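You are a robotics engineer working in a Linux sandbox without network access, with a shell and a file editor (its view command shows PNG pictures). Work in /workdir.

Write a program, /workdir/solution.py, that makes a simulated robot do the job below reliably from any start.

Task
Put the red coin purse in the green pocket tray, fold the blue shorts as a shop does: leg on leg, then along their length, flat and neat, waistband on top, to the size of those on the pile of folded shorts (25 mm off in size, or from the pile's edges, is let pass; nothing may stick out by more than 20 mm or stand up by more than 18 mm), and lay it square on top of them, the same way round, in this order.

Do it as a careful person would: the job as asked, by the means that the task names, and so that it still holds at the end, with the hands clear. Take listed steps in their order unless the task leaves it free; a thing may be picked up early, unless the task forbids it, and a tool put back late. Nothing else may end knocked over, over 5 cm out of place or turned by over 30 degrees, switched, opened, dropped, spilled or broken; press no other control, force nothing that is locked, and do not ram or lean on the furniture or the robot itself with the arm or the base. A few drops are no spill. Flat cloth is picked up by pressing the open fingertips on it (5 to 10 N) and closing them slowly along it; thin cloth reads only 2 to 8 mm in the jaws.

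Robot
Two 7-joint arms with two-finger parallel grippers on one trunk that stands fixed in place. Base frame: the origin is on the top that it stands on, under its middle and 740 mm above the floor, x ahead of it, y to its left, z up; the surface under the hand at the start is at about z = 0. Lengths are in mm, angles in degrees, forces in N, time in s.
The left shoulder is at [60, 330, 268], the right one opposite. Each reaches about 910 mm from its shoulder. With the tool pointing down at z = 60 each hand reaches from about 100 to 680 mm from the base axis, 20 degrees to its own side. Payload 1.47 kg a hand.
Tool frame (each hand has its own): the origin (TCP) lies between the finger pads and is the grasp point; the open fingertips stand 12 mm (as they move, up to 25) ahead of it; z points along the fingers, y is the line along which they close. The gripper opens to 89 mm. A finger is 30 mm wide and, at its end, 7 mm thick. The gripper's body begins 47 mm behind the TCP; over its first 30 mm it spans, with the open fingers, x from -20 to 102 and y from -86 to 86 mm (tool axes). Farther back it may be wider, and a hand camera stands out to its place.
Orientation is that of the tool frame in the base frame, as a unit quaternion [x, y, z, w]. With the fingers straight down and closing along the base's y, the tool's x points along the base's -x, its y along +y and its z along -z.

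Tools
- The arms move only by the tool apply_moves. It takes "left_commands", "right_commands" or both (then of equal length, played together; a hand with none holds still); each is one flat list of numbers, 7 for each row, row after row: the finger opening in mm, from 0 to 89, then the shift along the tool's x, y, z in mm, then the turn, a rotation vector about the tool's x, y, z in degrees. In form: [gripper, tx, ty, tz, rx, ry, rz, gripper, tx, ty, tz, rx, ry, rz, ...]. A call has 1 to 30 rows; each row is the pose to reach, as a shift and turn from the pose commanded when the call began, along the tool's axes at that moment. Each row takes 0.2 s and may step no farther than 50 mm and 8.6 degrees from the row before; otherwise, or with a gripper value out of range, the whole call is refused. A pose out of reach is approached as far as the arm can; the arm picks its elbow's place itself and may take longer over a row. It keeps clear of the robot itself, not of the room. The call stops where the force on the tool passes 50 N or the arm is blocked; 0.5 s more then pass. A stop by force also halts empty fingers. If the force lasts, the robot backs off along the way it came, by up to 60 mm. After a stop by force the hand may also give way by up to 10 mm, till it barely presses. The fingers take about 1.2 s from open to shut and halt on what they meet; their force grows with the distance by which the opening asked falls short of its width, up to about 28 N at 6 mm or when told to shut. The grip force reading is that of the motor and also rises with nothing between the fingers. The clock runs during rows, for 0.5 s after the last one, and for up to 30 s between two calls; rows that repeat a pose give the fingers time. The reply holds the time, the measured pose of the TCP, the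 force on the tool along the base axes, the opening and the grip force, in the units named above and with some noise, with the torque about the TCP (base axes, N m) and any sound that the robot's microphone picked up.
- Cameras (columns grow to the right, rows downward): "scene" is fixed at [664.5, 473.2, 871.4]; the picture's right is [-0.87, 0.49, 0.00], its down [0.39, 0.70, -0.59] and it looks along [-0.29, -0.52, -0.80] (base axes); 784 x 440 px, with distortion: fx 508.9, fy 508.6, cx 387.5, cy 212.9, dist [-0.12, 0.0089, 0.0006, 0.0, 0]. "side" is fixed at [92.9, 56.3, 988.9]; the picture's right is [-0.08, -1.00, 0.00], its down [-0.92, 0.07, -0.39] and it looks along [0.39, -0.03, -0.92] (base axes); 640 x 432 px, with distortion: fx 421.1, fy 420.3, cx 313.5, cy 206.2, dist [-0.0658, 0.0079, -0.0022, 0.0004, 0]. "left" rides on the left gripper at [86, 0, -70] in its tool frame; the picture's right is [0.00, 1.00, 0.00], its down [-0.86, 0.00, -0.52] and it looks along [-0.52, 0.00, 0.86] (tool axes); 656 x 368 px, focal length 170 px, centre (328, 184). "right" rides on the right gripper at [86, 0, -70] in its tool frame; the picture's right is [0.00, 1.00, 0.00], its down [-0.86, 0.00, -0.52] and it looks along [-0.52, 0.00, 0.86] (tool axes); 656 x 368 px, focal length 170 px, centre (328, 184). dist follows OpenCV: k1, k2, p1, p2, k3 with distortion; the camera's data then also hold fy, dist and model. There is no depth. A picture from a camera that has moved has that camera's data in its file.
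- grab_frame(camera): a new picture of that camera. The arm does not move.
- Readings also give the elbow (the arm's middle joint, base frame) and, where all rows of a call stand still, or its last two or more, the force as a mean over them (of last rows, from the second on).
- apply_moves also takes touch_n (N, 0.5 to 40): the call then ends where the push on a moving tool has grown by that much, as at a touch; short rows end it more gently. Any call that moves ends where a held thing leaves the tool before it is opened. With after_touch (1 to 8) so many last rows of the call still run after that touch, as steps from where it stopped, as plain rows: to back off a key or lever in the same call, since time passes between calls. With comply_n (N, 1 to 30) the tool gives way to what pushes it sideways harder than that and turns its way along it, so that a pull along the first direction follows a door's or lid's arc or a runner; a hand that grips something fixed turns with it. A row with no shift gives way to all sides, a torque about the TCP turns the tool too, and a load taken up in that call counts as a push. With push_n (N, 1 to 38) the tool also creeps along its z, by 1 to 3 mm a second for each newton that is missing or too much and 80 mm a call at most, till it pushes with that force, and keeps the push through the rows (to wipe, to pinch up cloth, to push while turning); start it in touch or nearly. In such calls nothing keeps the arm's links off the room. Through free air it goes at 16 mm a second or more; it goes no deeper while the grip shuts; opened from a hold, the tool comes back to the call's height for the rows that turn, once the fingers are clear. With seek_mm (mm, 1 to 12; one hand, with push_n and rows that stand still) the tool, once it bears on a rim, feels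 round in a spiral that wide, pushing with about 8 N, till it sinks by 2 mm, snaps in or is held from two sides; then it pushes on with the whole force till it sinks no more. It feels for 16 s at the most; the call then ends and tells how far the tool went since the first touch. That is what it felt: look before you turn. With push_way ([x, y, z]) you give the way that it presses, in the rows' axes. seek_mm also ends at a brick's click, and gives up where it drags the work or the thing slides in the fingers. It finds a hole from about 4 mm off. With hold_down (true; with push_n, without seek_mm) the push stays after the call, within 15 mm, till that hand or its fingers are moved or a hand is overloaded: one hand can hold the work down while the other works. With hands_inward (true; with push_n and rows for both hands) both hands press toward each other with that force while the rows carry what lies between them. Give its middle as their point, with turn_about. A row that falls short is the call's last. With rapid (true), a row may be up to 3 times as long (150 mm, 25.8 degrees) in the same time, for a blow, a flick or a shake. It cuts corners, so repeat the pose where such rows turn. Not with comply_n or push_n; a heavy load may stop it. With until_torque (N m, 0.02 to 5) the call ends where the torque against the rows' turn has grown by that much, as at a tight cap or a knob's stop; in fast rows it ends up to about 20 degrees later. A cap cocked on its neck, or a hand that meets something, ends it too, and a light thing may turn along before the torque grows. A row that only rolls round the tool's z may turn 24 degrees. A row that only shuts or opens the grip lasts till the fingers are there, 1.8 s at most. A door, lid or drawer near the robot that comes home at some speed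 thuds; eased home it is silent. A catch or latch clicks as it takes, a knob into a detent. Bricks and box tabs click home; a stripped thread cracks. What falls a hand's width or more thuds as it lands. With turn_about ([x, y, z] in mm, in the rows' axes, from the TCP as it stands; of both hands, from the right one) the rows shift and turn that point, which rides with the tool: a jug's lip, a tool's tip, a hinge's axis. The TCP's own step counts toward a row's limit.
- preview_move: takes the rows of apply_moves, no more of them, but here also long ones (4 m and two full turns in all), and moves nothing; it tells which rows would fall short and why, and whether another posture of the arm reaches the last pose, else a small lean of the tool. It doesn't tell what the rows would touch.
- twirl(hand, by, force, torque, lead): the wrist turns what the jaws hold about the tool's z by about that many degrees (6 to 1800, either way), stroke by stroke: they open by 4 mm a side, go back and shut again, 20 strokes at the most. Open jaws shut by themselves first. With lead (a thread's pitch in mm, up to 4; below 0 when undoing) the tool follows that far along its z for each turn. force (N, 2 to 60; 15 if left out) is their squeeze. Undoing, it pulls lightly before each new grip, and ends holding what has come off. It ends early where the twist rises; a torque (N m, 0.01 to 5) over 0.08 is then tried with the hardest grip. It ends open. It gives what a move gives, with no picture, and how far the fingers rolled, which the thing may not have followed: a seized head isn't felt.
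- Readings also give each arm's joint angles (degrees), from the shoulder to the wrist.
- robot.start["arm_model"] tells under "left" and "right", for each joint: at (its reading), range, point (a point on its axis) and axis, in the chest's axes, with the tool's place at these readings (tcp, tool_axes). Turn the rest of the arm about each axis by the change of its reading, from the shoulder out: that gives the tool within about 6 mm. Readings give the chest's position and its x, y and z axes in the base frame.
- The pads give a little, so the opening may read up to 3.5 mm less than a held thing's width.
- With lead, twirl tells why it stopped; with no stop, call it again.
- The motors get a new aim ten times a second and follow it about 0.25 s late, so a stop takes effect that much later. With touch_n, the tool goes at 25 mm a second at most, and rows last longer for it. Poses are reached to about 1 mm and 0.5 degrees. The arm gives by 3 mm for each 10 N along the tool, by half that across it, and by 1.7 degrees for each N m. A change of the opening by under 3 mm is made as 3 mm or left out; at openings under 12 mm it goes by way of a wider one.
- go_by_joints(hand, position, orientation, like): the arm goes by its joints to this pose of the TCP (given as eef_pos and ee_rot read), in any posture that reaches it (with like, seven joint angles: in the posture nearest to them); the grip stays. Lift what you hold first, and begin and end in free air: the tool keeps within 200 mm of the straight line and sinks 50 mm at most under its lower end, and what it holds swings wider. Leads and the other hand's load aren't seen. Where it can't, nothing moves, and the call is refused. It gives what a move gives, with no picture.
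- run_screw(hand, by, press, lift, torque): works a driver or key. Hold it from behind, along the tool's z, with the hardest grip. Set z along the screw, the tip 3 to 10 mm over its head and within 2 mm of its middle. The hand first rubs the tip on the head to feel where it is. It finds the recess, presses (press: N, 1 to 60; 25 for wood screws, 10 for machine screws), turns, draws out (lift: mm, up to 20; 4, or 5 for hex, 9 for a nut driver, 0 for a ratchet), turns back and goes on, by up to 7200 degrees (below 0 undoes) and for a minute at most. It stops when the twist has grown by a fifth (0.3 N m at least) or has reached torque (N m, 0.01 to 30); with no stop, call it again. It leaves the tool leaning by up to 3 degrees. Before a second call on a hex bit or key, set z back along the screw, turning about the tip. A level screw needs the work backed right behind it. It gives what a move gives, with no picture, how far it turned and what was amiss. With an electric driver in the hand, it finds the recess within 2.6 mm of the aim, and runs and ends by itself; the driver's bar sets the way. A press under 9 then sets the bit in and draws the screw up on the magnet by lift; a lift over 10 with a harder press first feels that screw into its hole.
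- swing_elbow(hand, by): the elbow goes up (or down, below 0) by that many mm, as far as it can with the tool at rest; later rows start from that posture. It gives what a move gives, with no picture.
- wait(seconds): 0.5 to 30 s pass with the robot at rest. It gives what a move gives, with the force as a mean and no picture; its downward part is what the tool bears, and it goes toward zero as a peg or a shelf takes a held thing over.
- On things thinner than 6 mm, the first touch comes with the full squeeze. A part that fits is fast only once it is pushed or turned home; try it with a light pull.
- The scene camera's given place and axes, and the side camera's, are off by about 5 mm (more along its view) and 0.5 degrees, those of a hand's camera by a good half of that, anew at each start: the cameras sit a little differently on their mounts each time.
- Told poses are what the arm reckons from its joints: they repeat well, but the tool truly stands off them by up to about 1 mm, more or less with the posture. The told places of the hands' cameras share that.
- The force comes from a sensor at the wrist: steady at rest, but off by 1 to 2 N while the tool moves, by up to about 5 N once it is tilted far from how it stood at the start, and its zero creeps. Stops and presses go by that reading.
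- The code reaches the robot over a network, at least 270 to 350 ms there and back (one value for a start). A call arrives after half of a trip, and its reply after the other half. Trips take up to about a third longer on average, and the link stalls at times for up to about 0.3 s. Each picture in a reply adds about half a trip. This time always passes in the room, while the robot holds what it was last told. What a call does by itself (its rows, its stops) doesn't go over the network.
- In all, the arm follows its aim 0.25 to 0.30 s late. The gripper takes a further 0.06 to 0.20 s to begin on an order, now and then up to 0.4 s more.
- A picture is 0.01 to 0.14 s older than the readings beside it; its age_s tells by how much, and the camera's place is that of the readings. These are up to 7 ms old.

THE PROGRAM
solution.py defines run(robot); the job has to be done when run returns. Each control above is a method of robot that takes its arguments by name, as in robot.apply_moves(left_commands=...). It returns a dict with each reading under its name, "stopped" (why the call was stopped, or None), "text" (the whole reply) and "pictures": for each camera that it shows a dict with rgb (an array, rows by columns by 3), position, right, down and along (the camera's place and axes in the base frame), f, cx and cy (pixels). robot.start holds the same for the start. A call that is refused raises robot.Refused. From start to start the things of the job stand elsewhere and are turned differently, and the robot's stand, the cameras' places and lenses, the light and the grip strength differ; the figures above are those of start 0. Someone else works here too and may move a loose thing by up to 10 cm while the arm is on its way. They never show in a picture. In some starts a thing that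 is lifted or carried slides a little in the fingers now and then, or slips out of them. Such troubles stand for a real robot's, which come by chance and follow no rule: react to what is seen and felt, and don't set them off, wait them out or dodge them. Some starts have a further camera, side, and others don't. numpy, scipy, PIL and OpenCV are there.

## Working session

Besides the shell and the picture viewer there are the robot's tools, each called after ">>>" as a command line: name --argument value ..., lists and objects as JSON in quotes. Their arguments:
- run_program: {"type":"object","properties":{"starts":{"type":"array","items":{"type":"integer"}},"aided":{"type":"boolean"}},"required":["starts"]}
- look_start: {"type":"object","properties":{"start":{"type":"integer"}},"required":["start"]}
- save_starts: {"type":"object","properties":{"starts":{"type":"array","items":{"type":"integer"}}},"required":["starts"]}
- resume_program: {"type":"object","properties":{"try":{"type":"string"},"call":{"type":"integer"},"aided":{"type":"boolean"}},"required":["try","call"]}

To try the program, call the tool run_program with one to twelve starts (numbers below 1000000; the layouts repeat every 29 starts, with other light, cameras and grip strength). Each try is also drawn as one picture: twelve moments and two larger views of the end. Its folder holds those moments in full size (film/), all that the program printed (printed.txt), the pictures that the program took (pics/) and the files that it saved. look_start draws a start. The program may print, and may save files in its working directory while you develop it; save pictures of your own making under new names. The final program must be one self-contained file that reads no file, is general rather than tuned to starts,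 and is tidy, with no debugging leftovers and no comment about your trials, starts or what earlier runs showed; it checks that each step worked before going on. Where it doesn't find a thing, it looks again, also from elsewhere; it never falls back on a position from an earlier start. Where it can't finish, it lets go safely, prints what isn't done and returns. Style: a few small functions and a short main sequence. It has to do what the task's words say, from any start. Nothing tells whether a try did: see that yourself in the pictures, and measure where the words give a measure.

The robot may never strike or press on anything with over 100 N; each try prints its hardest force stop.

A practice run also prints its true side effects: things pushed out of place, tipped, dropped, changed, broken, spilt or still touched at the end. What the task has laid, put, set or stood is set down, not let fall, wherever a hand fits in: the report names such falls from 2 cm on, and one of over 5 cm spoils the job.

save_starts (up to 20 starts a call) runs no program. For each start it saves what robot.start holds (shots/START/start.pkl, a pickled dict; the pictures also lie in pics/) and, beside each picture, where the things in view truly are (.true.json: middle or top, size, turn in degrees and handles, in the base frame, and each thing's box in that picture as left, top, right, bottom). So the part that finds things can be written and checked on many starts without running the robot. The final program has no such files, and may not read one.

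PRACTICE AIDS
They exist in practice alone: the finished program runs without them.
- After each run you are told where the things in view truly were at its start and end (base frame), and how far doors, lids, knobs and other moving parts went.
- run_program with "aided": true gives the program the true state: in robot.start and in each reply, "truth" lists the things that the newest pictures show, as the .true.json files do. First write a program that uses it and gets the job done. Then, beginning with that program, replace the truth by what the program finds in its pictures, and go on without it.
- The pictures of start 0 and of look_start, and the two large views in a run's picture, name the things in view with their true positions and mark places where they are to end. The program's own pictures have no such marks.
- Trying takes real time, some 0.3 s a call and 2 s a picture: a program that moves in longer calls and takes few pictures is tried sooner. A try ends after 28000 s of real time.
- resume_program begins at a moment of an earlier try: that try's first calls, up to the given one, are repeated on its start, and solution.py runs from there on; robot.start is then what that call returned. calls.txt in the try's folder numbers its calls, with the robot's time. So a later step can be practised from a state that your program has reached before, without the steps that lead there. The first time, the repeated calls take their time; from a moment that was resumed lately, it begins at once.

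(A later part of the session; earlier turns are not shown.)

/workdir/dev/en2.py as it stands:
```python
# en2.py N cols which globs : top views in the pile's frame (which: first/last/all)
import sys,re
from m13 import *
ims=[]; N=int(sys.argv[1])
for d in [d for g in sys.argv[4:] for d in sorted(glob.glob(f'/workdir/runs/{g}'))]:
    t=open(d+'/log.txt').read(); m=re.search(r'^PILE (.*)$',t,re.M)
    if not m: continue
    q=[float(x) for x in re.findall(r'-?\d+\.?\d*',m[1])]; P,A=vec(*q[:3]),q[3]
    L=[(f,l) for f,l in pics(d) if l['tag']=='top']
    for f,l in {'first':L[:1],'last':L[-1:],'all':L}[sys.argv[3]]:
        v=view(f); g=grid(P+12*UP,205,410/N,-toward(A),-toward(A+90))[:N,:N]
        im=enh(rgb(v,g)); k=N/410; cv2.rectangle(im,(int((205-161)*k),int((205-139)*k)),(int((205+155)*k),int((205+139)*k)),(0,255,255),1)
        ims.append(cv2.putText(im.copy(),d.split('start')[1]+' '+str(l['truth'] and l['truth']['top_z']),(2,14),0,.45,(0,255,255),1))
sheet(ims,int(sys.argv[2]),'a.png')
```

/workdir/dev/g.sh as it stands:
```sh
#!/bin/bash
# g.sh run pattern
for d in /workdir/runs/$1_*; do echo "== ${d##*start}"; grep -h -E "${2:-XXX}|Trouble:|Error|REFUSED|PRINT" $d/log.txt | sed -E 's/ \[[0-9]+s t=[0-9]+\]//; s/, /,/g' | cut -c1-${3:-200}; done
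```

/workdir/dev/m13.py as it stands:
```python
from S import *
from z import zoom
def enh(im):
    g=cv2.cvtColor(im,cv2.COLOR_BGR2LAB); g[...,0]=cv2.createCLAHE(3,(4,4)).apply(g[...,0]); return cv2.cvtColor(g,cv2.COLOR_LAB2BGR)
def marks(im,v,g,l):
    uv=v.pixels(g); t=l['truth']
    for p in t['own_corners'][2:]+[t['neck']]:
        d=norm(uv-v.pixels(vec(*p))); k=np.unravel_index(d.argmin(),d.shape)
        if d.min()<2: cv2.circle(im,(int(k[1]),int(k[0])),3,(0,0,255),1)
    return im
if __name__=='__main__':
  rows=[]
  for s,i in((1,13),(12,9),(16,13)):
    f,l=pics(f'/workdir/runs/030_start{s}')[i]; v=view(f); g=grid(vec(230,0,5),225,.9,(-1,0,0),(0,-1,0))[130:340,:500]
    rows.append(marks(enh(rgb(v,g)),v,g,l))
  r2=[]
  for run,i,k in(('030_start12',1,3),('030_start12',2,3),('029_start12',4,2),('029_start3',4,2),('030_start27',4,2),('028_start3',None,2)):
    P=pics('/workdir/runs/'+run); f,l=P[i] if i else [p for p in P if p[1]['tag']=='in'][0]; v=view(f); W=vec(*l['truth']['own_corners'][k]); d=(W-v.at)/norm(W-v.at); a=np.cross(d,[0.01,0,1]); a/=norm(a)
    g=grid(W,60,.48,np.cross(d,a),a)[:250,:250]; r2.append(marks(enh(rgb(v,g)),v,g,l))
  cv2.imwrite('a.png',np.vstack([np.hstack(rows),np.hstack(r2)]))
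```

```bash
cd /workdir/src; cat f_fold.py g_main.py dbg.py xh.py
```

```text
# ---------------------------------------------------------------- onto the pile

SPARE = 110                # how much of the hands' reach the stiffness of the cloth makes up for
HOLD = 150                 # between the hands, along the doubled waistband
DEPTH = 12                 # from its edge to the left hand's grip
LANDING = ((200, 15, 105, -10, 55), (200, 15, 105, -10), (170, 14, 103, -30),     # the right hand lags, then leads:
           (120, 13, 97, 35), (85, 11, 95, 25), (5, 0, 90))                       # that sweeps the inner hem corners out
MARGIN = 12                # from the pile's right edge to the right hand


def hold_band(rig, middle, end, pitch, lean=62):
    """Both hands with the doubled waistband between two places, its legs pitched ahead from straight down."""
    yaw = heading(end - middle) - 90
    frame = spin(UP, yaw) * spin([1, 0, 0], np.degrees(np.arcsin((end - middle)[2] / norm(end - middle))))
    splay = np.clip(rig.bearing("left", end) + 12 - yaw, 5, 45 if yaw > -70 else 12)     # keeps the wrist from locking straight
    left = frame * spin([0, 1, 0], -pitch) * tool(90, splay, 180)
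    right = frame * tool(80, lean, 180 - min(90, pitch * 72 / lean))
    return {"right": Pose(middle + right.apply([INSET, 0, 0]), right), "left": Pose(end + left.apply(DEPTH * UP), left)}


def upright(pile, bend, skew, pitch, lead=0, lift=0):
    """The waistband when the legs lie in place up to a line across the pile and the rest hangs above that line."""
    hinge, arc = vec(bend, 0, 0), np.radians(pitch)
    curve = vec(42 * np.sin(arc) + 25 * (1 - np.cos(arc)), 0, 42 * (1 - np.cos(arc)) + 25 * (arc - np.sin(arc)))
    unfolded = vec(1.5 * pile.size[0] + 42, MARGIN - pile.size[1] / 2, 0) + [[0, 0, 0], [0, HOLD, 0]]
    ends = spin(toward(90 - skew), -90).apply(unfolded - hinge) + hinge - curve
    return *(ends + [[lead, 0, lift], [lead / 3, 0, lift]]), pitch


def fold_stages(rig, pile, hand, lack):
    """Poses that lay the legs away from the robot and bring the waistband back, for a hand that lacks some reach."""
    def level(x, z, *angles):
        return vec(x, MARGIN - pile.size[1] / 2, z), vec(x + 2, MARGIN + HOLD - pile.size[1] / 2, z), *angles

    far, stages = pile.size[0] / 2, []
    lays = [upright(pile, far - back, *how) for back, *how in LANDING]
    for middle, end, *angles in lays + [level(15, 175, 80), level(-30, 135, 74), level(-70, 95, 66, 52),
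                                        level(4 - far, 46, 52, 42), level(2 - far, 34, 52, 42)]:
        tight, free = (end, middle) if hand == "left" else (middle, end)
        tight[0] = min(tight[0], far - 82 - lack)
        free[0] = min(free[0], tight[0] + 50)
        centre, half = (middle + end) / 2, (end - middle) / norm(end - middle) * HOLD / 2
        stages.append(hold_band(rig, pile.place(*centre - half), pile.place(*centre + half), *angles))
    return stages


def draw_out(rig, hand, steeper):
    """Opens the fingers a little, swings them out from under the cloth and rises, ending so much steeper."""
    here = rig.pose(hand)
    yaw = heading(here.rot.apply(UP))
    rig.move(hand, *[Pose(here.at - out * toward(yaw) + up * UP, spin(toward(yaw + 90), swing) * here.rot, 22)
                     for out, up, swing in ((0, 0, 0), (0, 0, 0), (60, 4, 20), (65, 100, steeper))], step=25, slack=50)


def release(rig, pile):
    """Lets go with the right hand, which then pins the cloth so that the left one does not drag it."""
    draw_out(rig, "right", 21)
    rot = rig.pose("right").rot
    rig.move("right", *[pinch_pose(pile.place(-45, -15, z), rot, 14) for z in (100, 45)])
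    rig.move("right", Pose(rig.pose("right").at - 45 * UP), step=5, touch_n=4)
    draw_out(rig, "left", -5)
    rig.move_both([{hand: Pose(rig.pose(hand).at + 110 * UP - 40 * flat(rig.pose(hand).rot.apply(UP)))
                    for hand in HANDS}, dict.fromkeys(HANDS, Pose(grip=OPEN))], slack=50)


def rock(rig, yaw):
    """Rocks the hanging shorts, which lets the side seams fall in together."""
    middle = vec(450, -50 - yaw, 605)
    for droop, pitch in ((35, 60), (15, 105)) * 2:
        end = middle + spin(toward(yaw), -droop).apply(HOLD * toward(yaw + 90))
        rig.move_both([hold_band(rig, middle, end, pitch)] * 2, calm=3)


def plan_fold(rig, pile, tray):
    """Where to fold, and the stages: on the pile if both hands reach it, else on the bare table behind it."""
    def within_reach(hand, stages):
        return rig.arms[hand].rate([[stage[hand]] for stage in stages])[0] < 70

    def free(place):
        return all((np.abs(place.local(points)) - place.size / 2)[:, :2].max(1).min() > gap for points, gap in
                   ((tray.outline, 20), ([arm.shoulder for arm in rig.arms.values()], 120)))

    on_pile = [pile.moved([-back, 0, 0]) for back in range(0, 50, 10)]
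    on_table = [pile.moved(-back * toward(aside) - pile.at * UP) for aside in (0, 20, 35, 30, 40) for back in (430, 460, 490)]
    for place in on_pile + list(filter(free, on_table)):
        hand, lacks = max(HANDS, key=lambda h: rig.distance(h, place.at)), np.arange(0, SPARE + 1, 10)
        farthest = [stage for lack in lacks for stage in fold_stages(rig, place, hand, lack - 10)[:6:5]]
        for lack in lacks[within_reach(hand, farthest).reshape(-1, 2).all(1)][:1]:
            stages = fold_stages(rig, place, hand, lack)
            if all(within_reach(h, stages).all() for h in HANDS):
                log('PILE',pile.at,pile.yaw,pile.size,pile.local(place.at),lack) #dev
                return place, stages
    raise Trouble("the hands do not reach the pile")


def legs_askew(rig, pile):
    """How far the legs that hang over the pile are to the left of their place."""
    rig.wait(2)
    view, spots = rig.picture("right"), grid(pile.place(-30, -70, 100), 100, 2)
    legs = outlines(view.shows(view.match("blue") + 0.06, spots), spots)
    if not (legs and holds(rig, "left", 3) and holds(rig, "right", 3)):
        raise Trouble("the shorts slipped out of a hand")
    return np.clip(pile.local(legs[0])[:, 1].min() + 0.27 * pile.size[1], -40, 40)


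def fold_lengthwise(rig, pile, stages):
    """Folds the shorts along their length as it lays them down."""
    pic(rig,'zip','left'); p=rig.pose('left'); log('WTOOL',rig.robot.n,p.rot.inv().apply(cloth()[2:]-p.at),rig.opening('left')) #dev
    rock(rig, -10 if pile.yaw > -70 else -75)
    rig.move_both(stages[:1], calm=8)
    rig.raise_elbows()
    askew = legs_askew(rig, pile) * toward(pile.yaw + 90)
    log('ASK',askew @ toward(pile.yaw + 90)); result(rig,pile,'HANG') #dev
    for stage, share in zip(stages, (0.9, 0.9, 0.8, 0.7, 0.6, 0.35, 0.2)):
        stage.update({hand: pose._replace(at=pose.at - share * askew) for hand, pose in stage.items()})
    rig.move_both(stages[:1], step=5, calm=6)
    rig.move_both(stages[1:6], step=25, calm=3)
    rig.raise_elbows()
    pic(rig,'r3','right'); result(rig,pile,'TURN') #dev
    rig.move_both(stages[6:], step=25)
    release(rig, pile)


def fold_outline(rig, hand, pile, place):
    """The outline, in the pile's frame, of the folded shorts that lie at this place."""
    rig.robot.tag='top' #dev
    for outline in cloth_outline(rig.look(hand, place.at, 330), grid(place.at + 15 * UP, 420, 1)):
        result(rig,pile); log('SEEN',pile.local(outline).min(0)[:2],pile.local(outline).max(0)[:2]) #dev
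        return flat(pile.local(outline))
    raise Trouble("the folded shorts do not lie where they should")


def pull_into_place(rig, hand, pile, outline, height):
    """Pinches the fold where a pull will not turn the shorts, and slides them over the middle of the pile."""
    off = (outline.min(0) + outline.max(0)) / 2
    y = off[1] - 20 + 110 * np.clip(off[1] / min(off[0], -100), -1, 1)
    grip = vec(outline[np.abs(outline[:, 1] - y) < 20, 0].max() - 22, y, 0)
    goal, turns = grip - off - [10, 0, 0], list(product((90, -90), (0, 20, -20, 35, -35)))
    ways = [[pinch_pose(pile.place(*spot + z * UP), tool(pile.yaw + turn, tilt), 60)
             for spot, z in ((grip, 120), (grip, height + 35), (goal, 10))] for turn, tilt in turns]
    above, near, end = rig.travel(hand, ways, [abs(tilt) for _, tilt in turns])
    rig.move(hand, above, near)
    pinch(rig, hand)
    if holds(rig, hand, 3):
        rise = (10 - height / 4) * UP
        rig.move(hand, Pose(flat(near.at) + end.at * UP + rise), Pose(end.at + rise), Pose(end.at), step=12)
    rig.move(hand, Pose(grip=70), Pose(rig.pose(hand).at + 100 * UP), Pose(grip=OPEN), step=20)


def flatten(rig, hand, pile):
    """Pats the shorts flat, row by row, down to the height that a first touch finds in the middle of the cloth."""
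    def over(spot, height, rot):
        return pinch_pose(pile.place(*spot, height), rot, 22)

    middle, across = (10, -50), np.linspace(135, -125, 7)
    spots = [(pile.size[0] / 2 - back, y) for row, back in enumerate(range(20, 230, 34)) for y in across[::(-1) ** row]]
    turns = list(product((0, 45, -45, 90, -90), (20, 35, 50)))
    ways = [[over(spot, height, tool(pile.yaw + turn, tilt)) for spot, height in ((middle, 130), (spots[0], 10), (spots[6], 10))]
            for turn, tilt in turns]
    rot = rig.travel(hand, ways, [abs(turn) / 9 + tilt / 3 for turn, tilt in turns])[0].rot
    rig.move(hand, Pose(grip=22), over(middle, 40, rot))
    rig.move(hand, over(middle, 0, rot), step=4, touch_n=3)
    low = np.clip(rig.pose(hand).at[2] - over(middle, 0, rot).at[2], 4, 13)
    log('LOW',rig.pose(hand).at[2] - over(middle, 0, rot).at[2]) #dev
    rig.move(hand, over(middle, 60, rot))
    rig.move(hand, *[over(spot, low + up, rot) for spot in spots + spots[:14] for up in (36, 0, -5, -5, 36)])
    rig.move(hand, Pose(rig.pose(hand).at + 80 * UP, grip=OPEN))


# ---------------------------------------------------------------- the job

def survey(rig):
    """The rough places of the purse, the tray, the shorts and the pile."""
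    views = [rig.view(*shot) for shot in rig.robot.start["pictures"].items()]
    places = {thing: locate(views, thing) for thing in (PURSE, TRAY, HEAP, PILE)}
    return {thing: search(rig, thing) if place is None else place for thing, place in places.items()}


def nearer_hand(rig, place):
    """The hand nearer to a place, with the other one out of its way."""
    hand = min(HANDS, key=lambda h: rig.distance(h, place))
    rig.park(OTHER[hand])
    return hand


def fold_leg_on_leg(rig, heap_at, tray, pile):
    """Ends with the shorts hanging leg on leg, held at both ends of the doubled waistband."""
    holder, sense = lift_shorts(rig, heap_at)
    log('PICK',holder,sense) #dev
    taker, yaw = OTHER[holder], np.clip(heading(tray.at), -18, 0)
    rig.travel(taker, [[side_view(taker, hang_pose(holder, sense).at - DROP * UP, aside) for aside in (102, 120)]])
    hang(rig, holder, sense)
    take_free_corner(rig, taker, sense)
    lay_band(rig, yaw, {taker: 0, holder: 90 + 90 * sense})
    smooth_out(rig, yaw, tray)
    take_middle(rig, yaw, np.vstack([tray.outline, pile.outline]))
    join_ends(rig)


def tidy_fold(rig, pile, place):
    """Squares the folded shorts up with the pile, pats them flat and measures them against its edges."""
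    hand = nearer_hand(rig, pile.at)
    outline = fold_outline(rig, hand, pile, place)
    if (outline[:, 0].min() + outline[:, 0].max()) / 2 < -17:
        pull_into_place(rig, hand, pile, outline, pile.local(place.at)[2])
        fold_outline(rig, hand, pile, pile) #dev
    flatten(rig, hand, pile)
    outline = fold_outline(rig, hand, pile, pile)
    if np.abs(np.array([-outline.min(0), outline.max(0)]) - pile.size / 2).max() > 25:
        raise Trouble("the shorts' edges are off those of the pile")


def let_go(rig):
    """Lowers whatever the hands hold onto the bare table, opens them and parks them."""
    holding = [hand for hand in HANDS if holds(rig, hand)]
    with suppress(Trouble, rig.robot.Refused):
        if holding and max(rig.pose(hand).at[2] for hand in holding) > 130:
            middle = np.mean([rig.pose(hand).at for hand in holding], 0)
            rig.move_both([{hand: Pose(flat(rig.pose(hand).at - middle) + vec(400, 0, 130)) for hand in holding}],
                          step=20, touch_n=10)
    with suppress(Trouble, rig.robot.Refused):
        rig.move_both([dict.fromkeys(HANDS, Pose(grip=OPEN)), {hand: Pose(rig.pose(hand).at + 80 * UP) for hand in HANDS}])
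    for hand in HANDS:
        with suppress(Trouble, rig.robot.Refused):
            rig.park(hand)


def run(robot):
    rig = Rig(robot)
    left_to_do = ["put the purse in the tray", "fold the shorts and lay them on the pile"]
    try:
        places = survey(rig)
        tray = stow_purse(rig, places[PURSE], places[TRAY], places[PILE])
        left_to_do.pop(0)
        pile = Pile(inspect(rig, nearer_hand(rig, places[PILE]), PILE, places[PILE], 380)[0])
        place, stages = plan_fold(rig, pile, tray)
        fold_leg_on_leg(rig, places[HEAP], tray, pile)
        fold_lengthwise(rig, place, stages)
        tidy_fold(rig, pile, place)
    except (Trouble, robot.Refused) as trouble:
        print(f"Not done: {'; '.join(left_to_do)} ({trouble}).")
    let_go(rig)

# ================= development only =================
import json as _json, time as _time, traceback as _tb
_T0=_time.time(); TRUTH={}; RIG=[None]
def log(*a):
    f=lambda x: np.round(x).astype(int).tolist() if isinstance(x,np.ndarray) else round(x,2) if isinstance(x,float) else x
    with open('log.txt','a') as o: print(*[f(x) for x in a],file=o)
def cloth():
    t=TRUTH.get('blue shorts'); return np.array(t['own_corners']+[t['neck']]) if t else np.zeros((5,3))
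class Spy:
    def __init__(s,r):
        s.r=r; s.start=dict(r.start); s.Refused=r.Refused; s.last=r.start; s.n=0; s.np=0; s.tag=''
        s.start['pictures']={**{h:dict(rgb=np.zeros((30,500,3),np.uint8),position=[0,0,0],right=[1,0,0],down=[0,1,0],along=[0,0,1],f=1,cx=0,cy=0) for h in HANDS},**(r.start.get('pictures') or {})}
        if 'arm_model' not in s.start: s.start['arm_model']=ARM_MODEL
        for t in r.start.get('truth') or []: TRUTH[t['name']]=t
    def __getattr__(s,name):
        def call(**kw):
            who=[f.name for f in _tb.extract_stack()[:-1] if f.name not in('move','move_both','<listcomp>','picture','travel','wait','pic')][-1]
            s.n+=1
            try: L=getattr(s.r,name)(**kw)
            except s.Refused as e:
                log(f'#{s.n} {who} REFUSED',str(e)[:80],kw.get('hand'),np.array(kw.get('position',[])),np.array(kw.get('like',[]))); raise
            for t in L.get('truth') or []: TRUTH[t['name']]=t
            I=lambda v:' '.join('%.0f'%x for x in v)
            if name=='grab_frame':
                t=TRUTH.get('blue shorts')
                with open('piclog.txt','a') as f: print(_json.dumps({'cam':kw['camera'],'tag':s.tag or who,'truth':t,**{k:s.last[k] for h in HANDS for k in(h+'_eef_pos',h+'_ee_rot',h+'_opening')}}),file=f)
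                log(f'#{s.n}   pic{s.np}',kw['camera'],s.tag or who,*((str(cloth().astype(int).tolist()).replace(', ',','),t['top_z']) if t else ())); s.np+=1; s.tag=''
            elif 'left_eef_pos' in L:
                s.last=L; hs=[h for h in HANDS if h+'_commands' in kw or kw.get('hand')==h]
                log(f"#{s.n} [{_time.time()-_T0:.0f}s t={L['time']:.0f}] {who}{'*' if name=='go_by_joints' else ''}",*[f"{h[0].upper()}({I(L[h+'_eef_pos'])}) o={L[h+'_opening']} F({I(L[h+'_ft_force'])}) q({I(L[h+'_joint angles'])})" for h in hs],(L['stopped'] or '')[:100])
                x=[l[:150] for l in L['text'].split('\n') if l and not l.startswith(('left_','right_','chest','time','stopped in','stops so')) and 'allow a turn' not in l]
                if x: log('      !',x)
            return L
        return call
def pic(rig,tag,*cams):
    for c in cams:
        try: rig.robot.tag=tag; v=rig.picture(c)
        except rig.robot.Refused: v=None
    return v
def resume(robot):
    rig=Rig(robot); rig.casts=dict.fromkeys(HANDS,(0,0))
    for h in HANDS: rig.grips[h]=0 if rig.opening(h)<12 else min(89,rig.opening(h))
    return rig
def variant(robot,n):
    return int(abs(robot.start['pictures']['scene']['position']).sum()*10+.5)%n
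_run=run; _print=print
def print(*a,**k):
    _print(*a,**k)
    if not k: log('PRINT',*a)
def run(robot):
    try: _run(Spy(robot))
    except Exception as e: log('CRASH',_tb.format_exc()[-700:])
ARM_MODEL={'left': {'at': [60.6, -20.62, -21.25, 114.76, -7.37, 84.55, -138.79], 'range': [[-175.0, 175.0], [-116.0, 118.0], [-175.0, 175.0], [-3.0, 181.0], [-175.0, 175.0], [-95.0, 178.0], [-175.0, 175.0]], 'point': [[60.0, 330.0, 0.0], [60.0, 330.0, 0.0], [9.4, 419.9, 274.3], [48.4, 389.3, 291.5], [316.6, 167.0, 335.8], [316.6, 167.0, 335.8], [373.8, 116.8, 238.9]], 'axis': [[0.0, 0.0, -1.0], [0.8712, 0.4909, 0.0], [0.1729, -0.3068, -0.9359], [0.6454, 0.7531, -0.1277], [-0.748, 0.657, 0.0939], [0.6599, 0.7513, 0.0001], [-0.0008, 0.0006, 1.0]], 'slides': [False, False, False, False, False, False, False], 'tcp': [373.9, 116.7, 89.1], 'tool_axes': [[-1.0, 0.0015, -0.0008], [0.0015, 1.0, -0.0006], [0.0008, -0.0006, -1.0]]}, 'right': {'at': [62.43, -34.53, -24.76, 123.76, -13.71, 88.27, -137.92], 'range': [[-175.0, 175.0], [-116.0, 118.0], [-175.0, 175.0], [-3.0, 181.0], [-175.0, 175.0], [-95.0, 178.0], [-175.0, 175.0]], 'point': [[60.0, -330.0, 0.0], [60.0, -330.0, 0.0], [-16.9, -477.2, 241.4], [20.8, -452.6, 268.4], [289.0, -235.5, 333.5], [289.0, -235.5, 333.5], [345.5, -184.5, 236.5]], 'axis': [[0.0, 0.0, 1.0], [-0.8865, 0.4628, 0.0], [-0.2623, -0.5025, 0.8238], [-0.6453, 0.7261, 0.2374], [0.7423, 0.6694, -0.0298], [-0.6697, 0.7426, 0.0005], [0.0, 0.0007, -1.0]], 'slides': [False, False, False, False, False, False, False], 'tcp': [345.5, -184.4, 86.7], 'tool_axes': [[-1.0, 0.0005, 0.0], [0.0005, 1.0, 0.0007], [0.0, 0.0007, -1.0]]}}
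KEYS={0: [676, -215], 1: [295, -381], 2: [325, -497], 3: [416, -709], 4: [415, -639], 5: [639, -218], 6: [297, -616], 7: [347, -622], 8: [322, -496], 9: [264, -629], 10: [365, -608], 11: [321, -632], 12: [375, -540], 13: [437, -523], 14: [681, -211], 15: [295, -666], 16: [772, 303], 17: [262, -485], 18: [671, -210], 19: [270, -654], 20: [304, -615], 21: [380, -654], 22: [312, -611], 23: [691, -207], 24: [296, -627], 25: [425, -581], 26: [291, -549], 27: [97, -579], 28: [401, -558]}
def layout():
    c=TRUTH['blue shorts']['centre']
    return min(KEYS,key=lambda k:np.hypot(KEYS[k][0]-c[0],KEYS[k][1]-c[1]))
def held(C,A,droop,pl,pr,w=164,tw=0):
    v=toward(A+90); b=spin(toward(A),-droop).apply(v)
    Rr=spin(v,-pr)*tool(A-90,-min(90-droop,62)); Rl=spin(b,-pl)*tool(A-90,max(droop-10,0),tw)
    return {'right':Pose(C,Rr),'left':Pose(C+w*b+Rl.apply(35*UP),Rl)}
def rel(rig,tag,h,k):
    p=rig.pose(h); c=cloth(); log(tag,p.rot.inv().apply(c[k]-p.at),rig.opening(h),'CW2',int(norm(c[4]-c[2])),'CW3',int(norm(c[4]-c[3])))
def result(rig,pile,tag='END'):
    t=TRUTH['blue shorts']; b=pile.local(np.array(t['corners']))
    log(tag,pile.local(cloth()),'box',b.min(0)[:2],b.max(0)[:2],'top',t['top_z'])
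def truepile():
    t=TRUTH['folded beige shorts']; p=Pile.__new__(Pile); p.at=flat(vec(*t['centre']))+38*UP; p.yaw=wrap(t['yaw']-90); p.size=vec(274,304,0); p.at=p.place(0,-3,0); return p
def rezip(rig):
    r=rig.pose('right'); top=r.at; yaw=heading(r.rot.apply([1,0,0]))
    fork=lambda ahead,below,grip=None: Pose(top+spin(UP,yaw).apply([ahead,0,-below]),tool(yaw,76),grip)
    rig.move("left", fork(-39, 120), fork(-39, 120, grip=18), Pose()); rig.move("left", fork(-42, SPAN-4), Pose(grip=SHUT), step=10)
def dofold(rig,pile):
    pic(rig,'zip','left'); p=rig.pose('left'); log('WTOOL',rig.robot.n,p.rot.inv().apply(cloth()[2:]-p.at),rig.opening('left'))
    st=[hold_band(rig,DEPTH,*s) for s in fold_stages(pile,'left',LACK)]; shake_out(rig); rig.move_both(st[:1],calm=8); rig.raise_elbows(); rig.wait(2)
    pic(rig,'hang','scene'); result(rig,pile,'HANG')
    rig.move_both(st[1:4],step=25,calm=3); rig.raise_elbows(); pic(rig,'turn','scene'); result(rig,pile,'TURN')
    rig.move_both(st[4:],step=25); release(rig); log('N',rig.robot.n)


def profile(rig,pile):
    for a in (0,80):
        rots=[tool(pile.yaw+a+d,t,180) for d in(0,20,-20) for t in(75,60)]
        try: rig.travel('right',[[Pose(pile.at+30*UP-235*toward(heading(r.apply(UP)))-r.apply(CAMERA),r)] for r in rots],[0,1,5,6,5,6],False); pic(rig,'prof','right')
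        except Trouble: pass
def finish(rig,pile):
    rig.park('left'); rig.robot.tag='top'; rig.look('right',pile.at,330); pic(rig,'end','scene'); result(rig,pile)
def air(rig,pile,droop=15,pitch=105,d=(0,0,0),hold=None):
    m,e,_=upright(pile,-75,15,105,90); c=pile.place(*((m+e)/2+d)); h=spin(toward(pile.yaw),-droop).apply((hold or HOLD)/2*toward(pile.yaw+80))
    return hold_band(rig,DEPTH,c-h,c+h,pitch)
def state(rig,pile,tag):
    rig.wait(1.5); pic(rig,'hang','scene'); c=pile.local(cloth()); b=pile.local(np.array(TRUTH['blue shorts']['corners']))
    log('ST',tag,c[:2]-c[4],'gap',int(norm(c[0]-c[1])),'w',int(np.ptp(b[:,1])),'CW',norm(c[2:4]-c[4]),rig.opening('left'),rig.opening('right'))
def shake(rig,pile,d,n=4,**k):
    st=[air(rig,pile,d=s*vec(*d),**k) for s in [1,-1]*n+[0]]
    rig.state=rig.robot.apply_moves(rapid=True,**{k:v for h in HANDS for k,v in rig.rows(h,[s[h] for s in st]).items()})
def band(rig,x,y,z,yaw,droop,pitch=105,hold=None):
    m=vec(x,y,z); return hold_band(rig,DEPTH,m,m+spin(toward(yaw),-droop).apply((hold or HOLD)*toward(yaw+90)),pitch)
def state2(rig,tag,w=1):
    rig.wait(w); pic(rig,'hang','scene'); c=cloth(); y=heading(c[2]+c[3]-2*c[4])-90; L=lambda p:spin(UP,-y).apply(p-c[4]); b=L(np.array(TRUTH['blue shorts']['corners']))
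    log('ST',tag,L(c[:2]),'gap',int(norm(c[0]-c[1])),'v',vec(b[:,1].min(),b[:,1].max()),'CW',norm(c[2:4]-c[4]),rig.opening('left'),rig.opening('right'))
def devpile(x,y,yaw):
    p=Pile.__new__(Pile); p.at=vec(x,y,38); p.yaw=yaw; p.size=vec(274,304,0); return p
```

```bash
cd /workdir/src; ./mk; python3 -m pyflakes ../solution.py | head
```

```text
python3.13: No module named pyflakes
```

>>> run_program --starts '[170,158,174,132,143,166,195,196,197,200]' --aided true

```text
start 170: the program ran to its end; ended at 352 s after 129 calls; force stops 0; side effects: none; picture: runs/156_start170/film.png
truly, at the start (base frame, mm): red coin purse middle [386.0, -302.0, 10.0], turned 113.0 degrees; din dish top [471.0, -113.0, 4.0], turned 142.0 degrees; blue shorts middle [425.0, -581.0, 34.0], its own corners (two of the hem, then the upper outer ends) [[456.0, -615.0, 1.0], [523.0, -504.0, 1.0], [437.0, -445.0, 5.0], [331.0, -551.0, 2.0]], the middle of its top edge [451.0, -507.0, 1.0], 18% lying open; green pocket tray middle [471.0, -113.0, 11.0], turned 142.0 degrees; folded beige shorts middle [698.0, -250.0, 30.0], turned 47.0 degrees; folded grey shorts middle [722.0, -253.0, 14.0], turned 44.0 degrees; linen board middle [703.0, -248.0, 3.0], turned 46.0 degrees
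truly, at the end (base frame, mm): red coin purse middle [472.0, -113.0, 14.0], turned 53.0 degrees; din dish top [471.0, -113.0, 4.0], turned 142.0 degrees; blue shorts middle [692.0, -270.0, 49.0], its own corners (two of the hem, then the upper outer ends) [[696.0, -117.0, 43.0], [771.0, -140.0, 40.0], [630.0, -140.0, 56.0], [640.0, -138.0, 42.0]], the middle of its top edge [508.0, -259.0, 40.0], 31% lying open

start 158: the program ran to its end; ended at 238 s after 86 calls; force stops 0; side effects: none; picture: runs/156_start158/film.png
truly, at the start (base frame, mm): red coin purse middle [415.0, -291.0, 10.0], turned 158.0 degrees; din dish top [471.0, -53.0, 4.0], turned 143.0 degrees; blue shorts middle [437.0, -523.0, 34.0], its own corners (two of the hem, then the upper outer ends) [[461.0, -562.0, 1.0], [547.0, -464.0, 1.0], [472.0, -391.0, 6.0], [349.0, -478.0, 2.0]], the middle of its top edge [476.0, -455.0, 1.0], 18% lying open; green pocket tray middle [471.0, -53.0, 11.0], turned 143.0 degrees; folded beige shorts middle [655.0, -219.0, 30.0], turned 46.0 degrees
truly, at the end (base frame, mm): red coin purse middle [470.0, -52.0, 14.0], turned -127.0 degrees; din dish top [471.0, -53.0, 4.0], turned 143.0 degrees; blue shorts middle [388.0, -53.0, 37.0], its own corners (two of the hem, then the upper outer ends) [[336.0, -93.0, 1.0], [409.0, -100.0, 9.0], [381.0, 101.0, 1.0], [331.0, 54.0, 1.0]], the middle of its top edge [307.0, -26.0, 23.0], 16% lying open
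Not done: fold the shorts and lay them on the pile (the ends of the waistband could not be joined).

start 174: the program ran to its end; ended at 356 s after 129 calls; force stops 0; side effects: none; picture: runs/156_start174/film.png
truly, at the start (base frame, mm): red coin purse middle [443.0, -11.0, 10.0], turned 171.0 degrees; din dish top [364.0, 203.0, 4.0], turned 165.0 degrees; blue shorts middle [676.0, -215.0, 34.0], its own corners (two of the hem, then the upper outer ends) [[723.0, -214.0, 1.0], [683.0, -90.0, 1.0], [582.0, -116.0, 5.0], [592.0, -266.0, 2.0]], the middle of its top edge [638.0, -146.0, 1.0], 18% lying open; green pocket tray middle [364.0, 203.0, 11.0], turned 165.0 degrees; folded beige shorts middle [619.0, 225.0, 30.0], turned 91.0 degrees; folded grey shorts middle [638.0, 239.0, 14.0], turned 88.0 degrees; linen board middle [621.0, 229.0, 3.0], turned 90.0 degrees
truly, at the end (base frame, mm): red coin purse middle [366.0, 203.0, 14.0], turned -104.0 degrees; din dish top [364.0, 203.0, 4.0], turned 165.0 degrees; blue shorts middle [625.0, 175.0, 48.0], its own corners (two of the hem, then the upper outer ends) [[549.0, 324.0, 43.0], [599.0, 323.0, 40.0], [488.0, 244.0, 45.0], [480.0, 229.0, 40.0]], the middle of its top edge [475.0, 64.0, 51.0], 32% lying open
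Not done: fold the shorts and lay them on the pile (the shorts' edges are off those of the pile).

start 132: the program ran to its end; ended at 461 s after 186 calls; force stops 0; side effects: none; picture: runs/156_start132/film.png
truly, at the start (base frame, mm): red coin purse middle [479.0, 297.0, 10.0], turned -145.0 degrees; din dish top [238.0, 429.0, 4.0], turned -135.0 degrees; blue shorts middle [772.0, 303.0, 34.0], its own corners (two of the hem, then the upper outer ends) [[809.0, 332.0, 1.0], [702.0, 406.0, 1.0], [638.0, 325.0, 5.0], [737.0, 212.0, 2.0]], the middle of its top edge [701.0, 335.0, 1.0], 18% lying open; green pocket tray middle [238.0, 429.0, 11.0], turned -135.0 degrees; folded beige shorts middle [422.0, 592.0, 30.0], turned 139.0 degrees; folded grey shorts middle [425.0, 613.0, 14.0], turned 136.0 degrees; linen board middle [420.0, 596.0, 3.0], turned 137.0 degrees
truly, at the end (base frame, mm): red coin purse middle [239.0, 431.0, 14.0], turned 135.0 degrees; din dish top [238.0, 429.0, 4.0], turned -135.0 degrees; blue shorts middle [458.0, 578.0, 47.0], its own corners (two of the hem, then the upper outer ends) [[322.0, 594.0, 43.0], [264.0, 653.0, 47.0], [327.0, 497.0, 44.0], [342.0, 530.0, 56.0]], the middle of its top edge [471.0, 387.0, 56.0], 31% lying open; folded beige shorts middle [422.0, 592.0, 30.0], turned 139.0 degrees; green pocket tray middle [238.0, 429.0, 11.0], turned -135.0 degrees

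start 143: the program ran to its end; ended at 140 s after 63 calls; force stops 0; side effects: none; picture: runs/156_start143/film.png
truly, at the start (base frame, mm): red coin purse middle [279.0, -361.0, 10.0], turned 72.0 degrees; din dish top [468.0, -261.0, 4.0], turned 103.0 degrees; blue shorts middle [97.0, -579.0, 34.0], its own corners (two of the hem, then the upper outer ends) [[80.0, -623.0, 1.0], [210.0, -631.0, 1.0], [223.0, -528.0, 5.0], [80.0, -483.0, 2.0]], the middle of its top edge [174.0, -569.0, 1.0], 18% lying open; folded beige shorts middle [502.0, -516.0, 30.0], turned -1.0 degrees; folded grey shorts middle [515.0, -536.0, 14.0], turned -3.0 degrees; linen board middle [507.0, -519.0, 3.0], turned -2.0 degrees; green pocket tray middle [468.0, -261.0, 11.0], turned 103.0 degrees
truly, at the end (base frame, mm): red coin purse middle [467.0, -257.0, 14.0], turned 13.0 degrees; din dish top [468.0, -261.0, 4.0], turned 103.0 degrees; blue shorts middle [0.0, -653.0, 24.0], its own corners (two of the hem, then the upper outer ends) [[134.0, -619.0, 21.0], [127.0, -577.0, 2.0], [-39.0, -577.0, 7.0], [-55.0, -777.0, -50.0]], the middle of its top edge [-83.0, -694.0, 1.0], 19% lying open; folded beige shorts middle [502.0, -516.0, 30.0], turned -1.0 degrees
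Not done: fold the shorts and lay them on the pile (the right arm found no way).

start 166: the program ran to its end; ended at 369 s after 129 calls; force stops 0; side effects: none; picture: runs/156_start166/film.png
truly, at the start (base frame, mm): red coin purse middle [379.0, -389.0, 10.0], turned 129.0 degrees; din dish top [498.0, -175.0, 4.0], turned 130.0 degrees; blue shorts middle [380.0, -654.0, 34.0], its own corners (two of the hem, then the upper outer ends) [[403.0, -695.0, 1.0], [492.0, -600.0, 1.0], [420.0, -524.0, 5.0], [295.0, -606.0, 2.0]], the middle of its top edge [421.0, -588.0, 1.0], 18% lying open; green pocket tray middle [498.0, -175.0, 11.0], turned 130.0 degrees; folded beige shorts middle [653.0, -359.0, 30.0], turned 49.0 degrees; folded grey shorts middle [674.0, -362.0, 14.0], turned 46.0 degrees; linen board middle [657.0, -357.0, 3.0], turned 47.0 degrees
truly, at the end (base frame, mm): red coin purse middle [498.0, -180.0, 14.0], turned -140.0 degrees; din dish top [498.0, -175.0, 4.0], turned 130.0 degrees; blue shorts middle [658.0, -370.0, 47.0], its own corners (two of the hem, then the upper outer ends) [[685.0, -215.0, 40.0], [751.0, -239.0, 34.0], [553.0, -251.0, 50.0], [557.0, -262.0, 39.0]], the middle of its top edge [453.0, -408.0, 50.0], 34% lying open

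start 195: the program ran to its end; ended at 372 s after 140 calls; force stops 0; side effects: none; picture: runs/156_start195/film.png
truly, at the start (base frame, mm): red coin purse middle [379.0, -389.0, 10.0], turned 129.0 degrees; din dish top [498.0, -175.0, 4.0], turned 130.0 degrees; blue shorts middle [380.0, -654.0, 34.0], its own corners (two of the hem, then the upper outer ends) [[403.0, -695.0, 1.0], [492.0, -600.0, 1.0], [420.0, -524.0, 5.0], [295.0, -606.0, 2.0]], the middle of its top edge [421.0, -588.0, 1.0], 18% lying open; green pocket tray middle [498.0, -175.0, 11.0], turned 130.0 degrees; folded beige shorts middle [653.0, -359.0, 30.0], turned 49.0 degrees; folded grey shorts middle [674.0, -362.0, 14.0], turned 46.0 degrees; linen board middle [657.0, -357.0, 3.0], turned 47.0 degrees
truly, at the end (base frame, mm): red coin purse middle [498.0, -177.0, 14.0], turned -140.0 degrees; din dish top [498.0, -175.0, 4.0], turned 130.0 degrees; blue shorts middle [652.0, -373.0, 47.0], its own corners (two of the hem, then the upper outer ends) [[685.0, -199.0, 38.0], [716.0, -219.0, 41.0], [582.0, -254.0, 47.0], [558.0, -266.0, 39.0]], the middle of its top edge [466.0, -389.0, 50.0], 32% lying open

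start 196: the program ran to its end; ended at 364 s after 129 calls; force stops 0; side effects: none; picture: runs/156_start196/film.png
truly, at the start (base frame, mm): red coin purse middle [322.0, -368.0, 10.0], turned 123.0 degrees; din dish top [429.0, -101.0, 4.0], turned 155.0 degrees; blue shorts middle [312.0, -611.0, 34.0], its own corners (two of the hem, then the upper outer ends) [[326.0, -655.0, 1.0], [432.0, -580.0, 1.0], [377.0, -492.0, 5.0], [238.0, -546.0, 2.0]], the middle of its top edge [365.0, -554.0, 1.0], 18% lying open; folded beige shorts middle [603.0, -295.0, 30.0], turned 47.0 degrees; folded grey shorts middle [626.0, -298.0, 14.0], turned 44.0 degrees; green pocket tray middle [429.0, -101.0, 11.0], turned 155.0 degrees; linen board middle [607.0, -294.0, 3.0], turned 45.0 degrees
truly, at the end (base frame, mm): red coin purse middle [435.0, -97.0, 14.0], turned 65.0 degrees; din dish top [429.0, -101.0, 4.0], turned 155.0 degrees; blue shorts middle [602.0, -312.0, 47.0], its own corners (two of the hem, then the upper outer ends) [[667.0, -134.0, 44.0], [664.0, -192.0, 40.0], [563.0, -188.0, 54.0], [513.0, -181.0, 38.0]], the middle of its top edge [423.0, -299.0, 52.0], 31% lying open

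start 197: the program ran to its end; ended at 386 s after 144 calls; force stops 0; side effects: none; picture: runs/156_start197/film.png
truly, at the start (base frame, mm): red coin purse middle [453.0, 14.0, 10.0], turned -175.0 degrees; din dish top [383.0, 177.0, 4.0], turned 174.0 degrees; blue shorts middle [691.0, -207.0, 34.0], its own corners (two of the hem, then the upper outer ends) [[737.0, -211.0, 1.0], [711.0, -84.0, 1.0], [608.0, -99.0, 5.0], [602.0, -249.0, 2.0]], the middle of its top edge [660.0, -135.0, 1.0], 18% lying open; green pocket tray middle [383.0, 177.0, 11.0], turned 174.0 degrees; folded beige shorts middle [617.0, 227.0, 30.0], turned 92.0 degrees; folded grey shorts middle [635.0, 241.0, 14.0], turned 90.0 degrees; linen board middle [620.0, 231.0, 3.0], turned 91.0 degrees
truly, at the end (base frame, mm): red coin purse middle [384.0, 179.0, 14.0], turned -96.0 degrees; din dish top [383.0, 177.0, 4.0], turned 174.0 degrees; blue shorts middle [617.0, 181.0, 50.0], its own corners (two of the hem, then the upper outer ends) [[503.0, 286.0, 39.0], [578.0, 341.0, 40.0], [503.0, 239.0, 54.0], [523.0, 241.0, 43.0]], the middle of its top edge [483.0, 68.0, 41.0], 31% lying open
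Trying the purse again: stopped in row 1 (left hand): the held thing left the tool; the commanded pose is now the measured one
Not done: fold the shorts and lay them on the pile (the shorts' edges are off those of the pile).

start 200: the program ran to its end; ended at 367 s after 131 calls; force stops 0; side effects: none; picture: runs/156_start200/film.png
truly, at the start (base frame, mm): red coin purse middle [324.0, -287.0, 10.0], turned 124.0 degrees; din dish top [437.0, -25.0, 4.0], turned 126.0 degrees; blue shorts middle [291.0, -549.0, 34.0], its own corners (two of the hem, then the upper outer ends) [[311.0, -591.0, 1.0], [407.0, -504.0, 1.0], [342.0, -423.0, 5.0], [210.0, -494.0, 2.0]], the middle of its top edge [338.0, -486.0, 1.0], 18% lying open; green pocket tray middle [437.0, -25.0, 11.0], turned 126.0 degrees; folded beige shorts middle [582.0, -220.0, 30.0], turned 46.0 degrees; folded grey shorts middle [606.0, -223.0, 14.0], turned 44.0 degrees; linen board middle [587.0, -219.0, 3.0], turned 45.0 degrees
truly, at the end (base frame, mm): red coin purse middle [437.0, -24.0, 14.0], turned -144.0 degrees; din dish top [439.0, -25.0, 4.0], turned 126.0 degrees; blue shorts middle [572.0, -253.0, 48.0], its own corners (two of the hem, then the upper outer ends) [[637.0, -82.0, 45.0], [667.0, -109.0, 39.0], [482.0, -121.0, 53.0], [491.0, -116.0, 38.0]], the middle of its top edge [371.0, -252.0, 40.0], 32% lying open
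```

```bash
cd /workdir/dev; ./g.sh 156 "^(CRASH|SEEN|ASK|LOW|PRE|END|TENT|BAND|PILE)" 130 | tr '\n' ' ' | sed 's/==/\n==/g'; python3 en2.py 300 5 last '156_*'
```

```text
== 132 PILE [428,588,38] 47.88 [266,300,0] [-352,-247,-38] 0 BAND [212,11,0] 0.69 [[-2,-194,13],[-7,183,11],[-1,-4,6]] PRE 150.0 TENT [[-52,22,155],[-45,-55,144],[-25,-4,-33]] 5.9 ASK -23.59 END [[-387,-197,-36],[-388,-90,-35],[-497,-244,-31],[-469,-240,-23],[-484,-426,-26]] box [-484,-426] [-236,-78] top 38.0 SEEN [-493,-434] [-220,-83] END [[-72,79,7],[-66,149,16],[-136,13,6],[-101,23,19],[-122,-163,22]] box [-124,-163] [115,149] top 73.0 SEEN [-129,-172] [133,146] LOW 10.52 END [[-67,82,5],[-62,165,9],[-135,13,6],[-101,24,18],[-120,-167,18]] box [-120,-167] [112,165] top 66.0 SEEN [-128,-170] [136,158] 
== 143 PILE [500,-513,38] -91.28 [275,306,0] [-490,0,-38] 0 #57 hang REFUSED it found no way there; nothing moved right [-10,-653,725] [-91,-38,-3,89,-9,74,-144] #58 hang REFUSED it found no way there; nothing moved right [-3,-623,700] [-89,-46,-3,98,-11,73,-143] #60 hang REFUSED it found no way there; nothing moved right [-3,-623,600] [-52,-63,-11,121,-44,76,-116] PRINT Not done: fold the shorts and lay them on the pile (the right arm found no way). 
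== 158 PILE [653,-221,38] -44.33 [275,304,0] [0,0,0] 0 BAND [223,39,0] -5.06 [[-7,190,7],[-4,-189,17],[-2,-2,2]] PRE 150.0 TENT [[-59,-2,144],[-6,35,163],[-31,1,-22]] 5.9 PRINT Not done: fold the shorts and lay them on the pile (the ends of the waistband could not be joined). 
== 166 PILE [652,-366,38] -42.01 [272,301,0] [0,0,0] 90 BAND [223,42,0] -8.98 [[-4,189,6],[-1,-186,20],[-4,-1,2]] PRE 150.0 TENT [[-38,-49,176],[-35,32,168],[-31,-6,-7]] 7.1 ASK -16.5 END [[-77,134,6],[-10,160,-3],[-140,23,14],[-137,15,1],[-125,-161,13]] box [-125,-161] [117,190] top 78.0 SEEN [-138,-167] [144,189] LOW 12.42 END [[-77,134,2],[-11,161,-4],[-151,19,12],[-140,14,1],[-120,-164,12]] box [-120,-164] [117,182] top 63.0 SEEN [-145,-166] [144,174] 
== 170 PILE [697,-255,38] -43.72 [268,296,0] [0,0,0] 30 BAND [227,18,0] -10.61 [[4,190,8],[-12,-174,18],[-4,1,2]] PRE 150.0 TENT [[-46,-23,170],[-19,28,177],[-39,1,-12]] 6.0 ASK -31.08 END [[-97,92,7],[-26,135,2],[-144,31,13],[-133,42,2],[-138,-134,1]] box [-138,-150] [124,131] top 89.0 SEEN [-137,-161] [126,156] LOW 11.38 END [[-96,99,5],[-26,135,2],[-128,37,18],[-122,46,4],[-134,-133,2]] box [-134,-153] [142,113] top 73.0 SEEN [-127,-157] [137,156] 
== 174 PILE [619,217,38] 0.69 [273,305,0] [0,0,0] 0 BAND [231,3,0] -0.18 [[0,194,11],[-17,-180,17],[-6,5,2]] PRE 150.0 TENT [[-36,-55,174],[-43,15,169],[-41,-5,-3]] 5.7 ASK -7.24 END [[-68,101,14],[-19,102,6],[-131,27,11],[-139,16,2],[-147,-149,11]] box [-149,-175] [134,107] top 86.0 SEEN [-141,-183] [140,127] LOW 11.02 END [[-69,108,5],[-19,107,2],[-131,29,7],[-139,14,2],[-146,-151,13]] box [-150,-173] [131,114] top 68.0 SEEN [-142,-179] [141,131] PRINT Not done: fold the shorts and lay them on the pile (the shorts' edges are off those of the pile). 
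== 195 PILE [648,-364,38] -41.92 [265,293,0] [0,0,0] 80 BAND [223,55,0] -4.91 [[0,192,9],[3,-185,19],[-1,2,2]] PRE 150.0 TENT [[-6,-56,187],[-42,20,162],[-29,-9,5]] 6.0 ASK -28.27 END [[-85,135,7],[-47,152,4],[-108,38,18],[-126,16,2],[-120,-138,11]] box [-122,-149] [117,171] top 79.0 SEEN [-121,-155] [126,168] LOW 9.32 END [[-82,147,0],[-46,153,3],[-122,37,9],[-132,12,1],[-118,-141,12]] box [-120,-151] [125,154] top 65.0 SEEN [-125,-155] [128,166] 
== 196 PILE [604,-296,38] -44.2 [269,300,0] [0,0,0] 0 BAND [232,65,0] -4.6 [[0,182,11],[-3,-187,17],[-4,-1,2]] PRE 150.0 TENT [[-6,-46,184],[-45,34,157],[-27,-8,7]] 5.7 ASK -6.73 END [[-65,155,19],[-31,116,2],[-104,45,20],[-146,18,0],[-129,-129,13]] box [-133,-148] [141,163] top 83.0 SEEN [-140,-149] [141,165] LOW 10.12 END [[-67,160,6],[-29,116,2],[-104,49,16],[-145,19,0],[-127,-128,14]] box [-132,-137] [149,160] top 72.0 SEEN [-139,-143] [145,160] 
== 197 PRINT Trying the purse again: stopped in row 1 (left hand): the held thing left the tool; the commanded pose is now the measured o PILE [617,224,38] 2.22 [269,301,0] [0,0,0] 0 BAND [215,-5,0] -5.53 [[2,191,7],[-16,-186,15],[-5,4,2]] PRE 150.0 TENT [[-48,-4,169],[-4,50,170],[-38,-1,-14]] 6.4 ASK -40.0 END [[-111,67,1],[-34,119,2],[-119,15,14],[-94,20,7],[-140,-149,2]] box [-140,-190] [140,137] top 77.0 SEEN [-142,-192] [140,139] LOW 20.72 END [[-111,67,1],[-34,119,2],[-113,20,16],[-93,21,5],[-140,-150,3]] box [-140,-190] [147,139] top 72.0 SEEN [-140,-184] [140,140] PRINT Not done: fold the shorts and lay them on the pile (the shorts' edges are off those of the pile). 
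== 200 PILE [580,-223,38] -44.33 [275,302,0] [0,0,0] 0 #25 look REFUSED it found no way there; nothing moved right [150,-486,182] [-107,-79,13,174,35,90,-104] BAND [213,18,0] 4.8 [[-13,189,4],[1,-178,16],[-2,-3,2]] PRE 114.78 TENT [[-60,-37,144],[-45,17,143],[-25,3,-23]] 6.0 ASK -6.44 END [[-56,135,11],[-12,140,2],[-146,3,13],[-140,15,0],[-135,-166,4]] box [-131,-173] [139,146] top 83.0 SEEN [-145,-174] [141,154] LOW 11.12 END [[-58,141,7],[-17,143,1],[-141,5,15],[-138,15,0],[-129,-167,2]] box [-126,-174] [139,151] top 70.0 SEEN [-142,-170] [140,154] 
```

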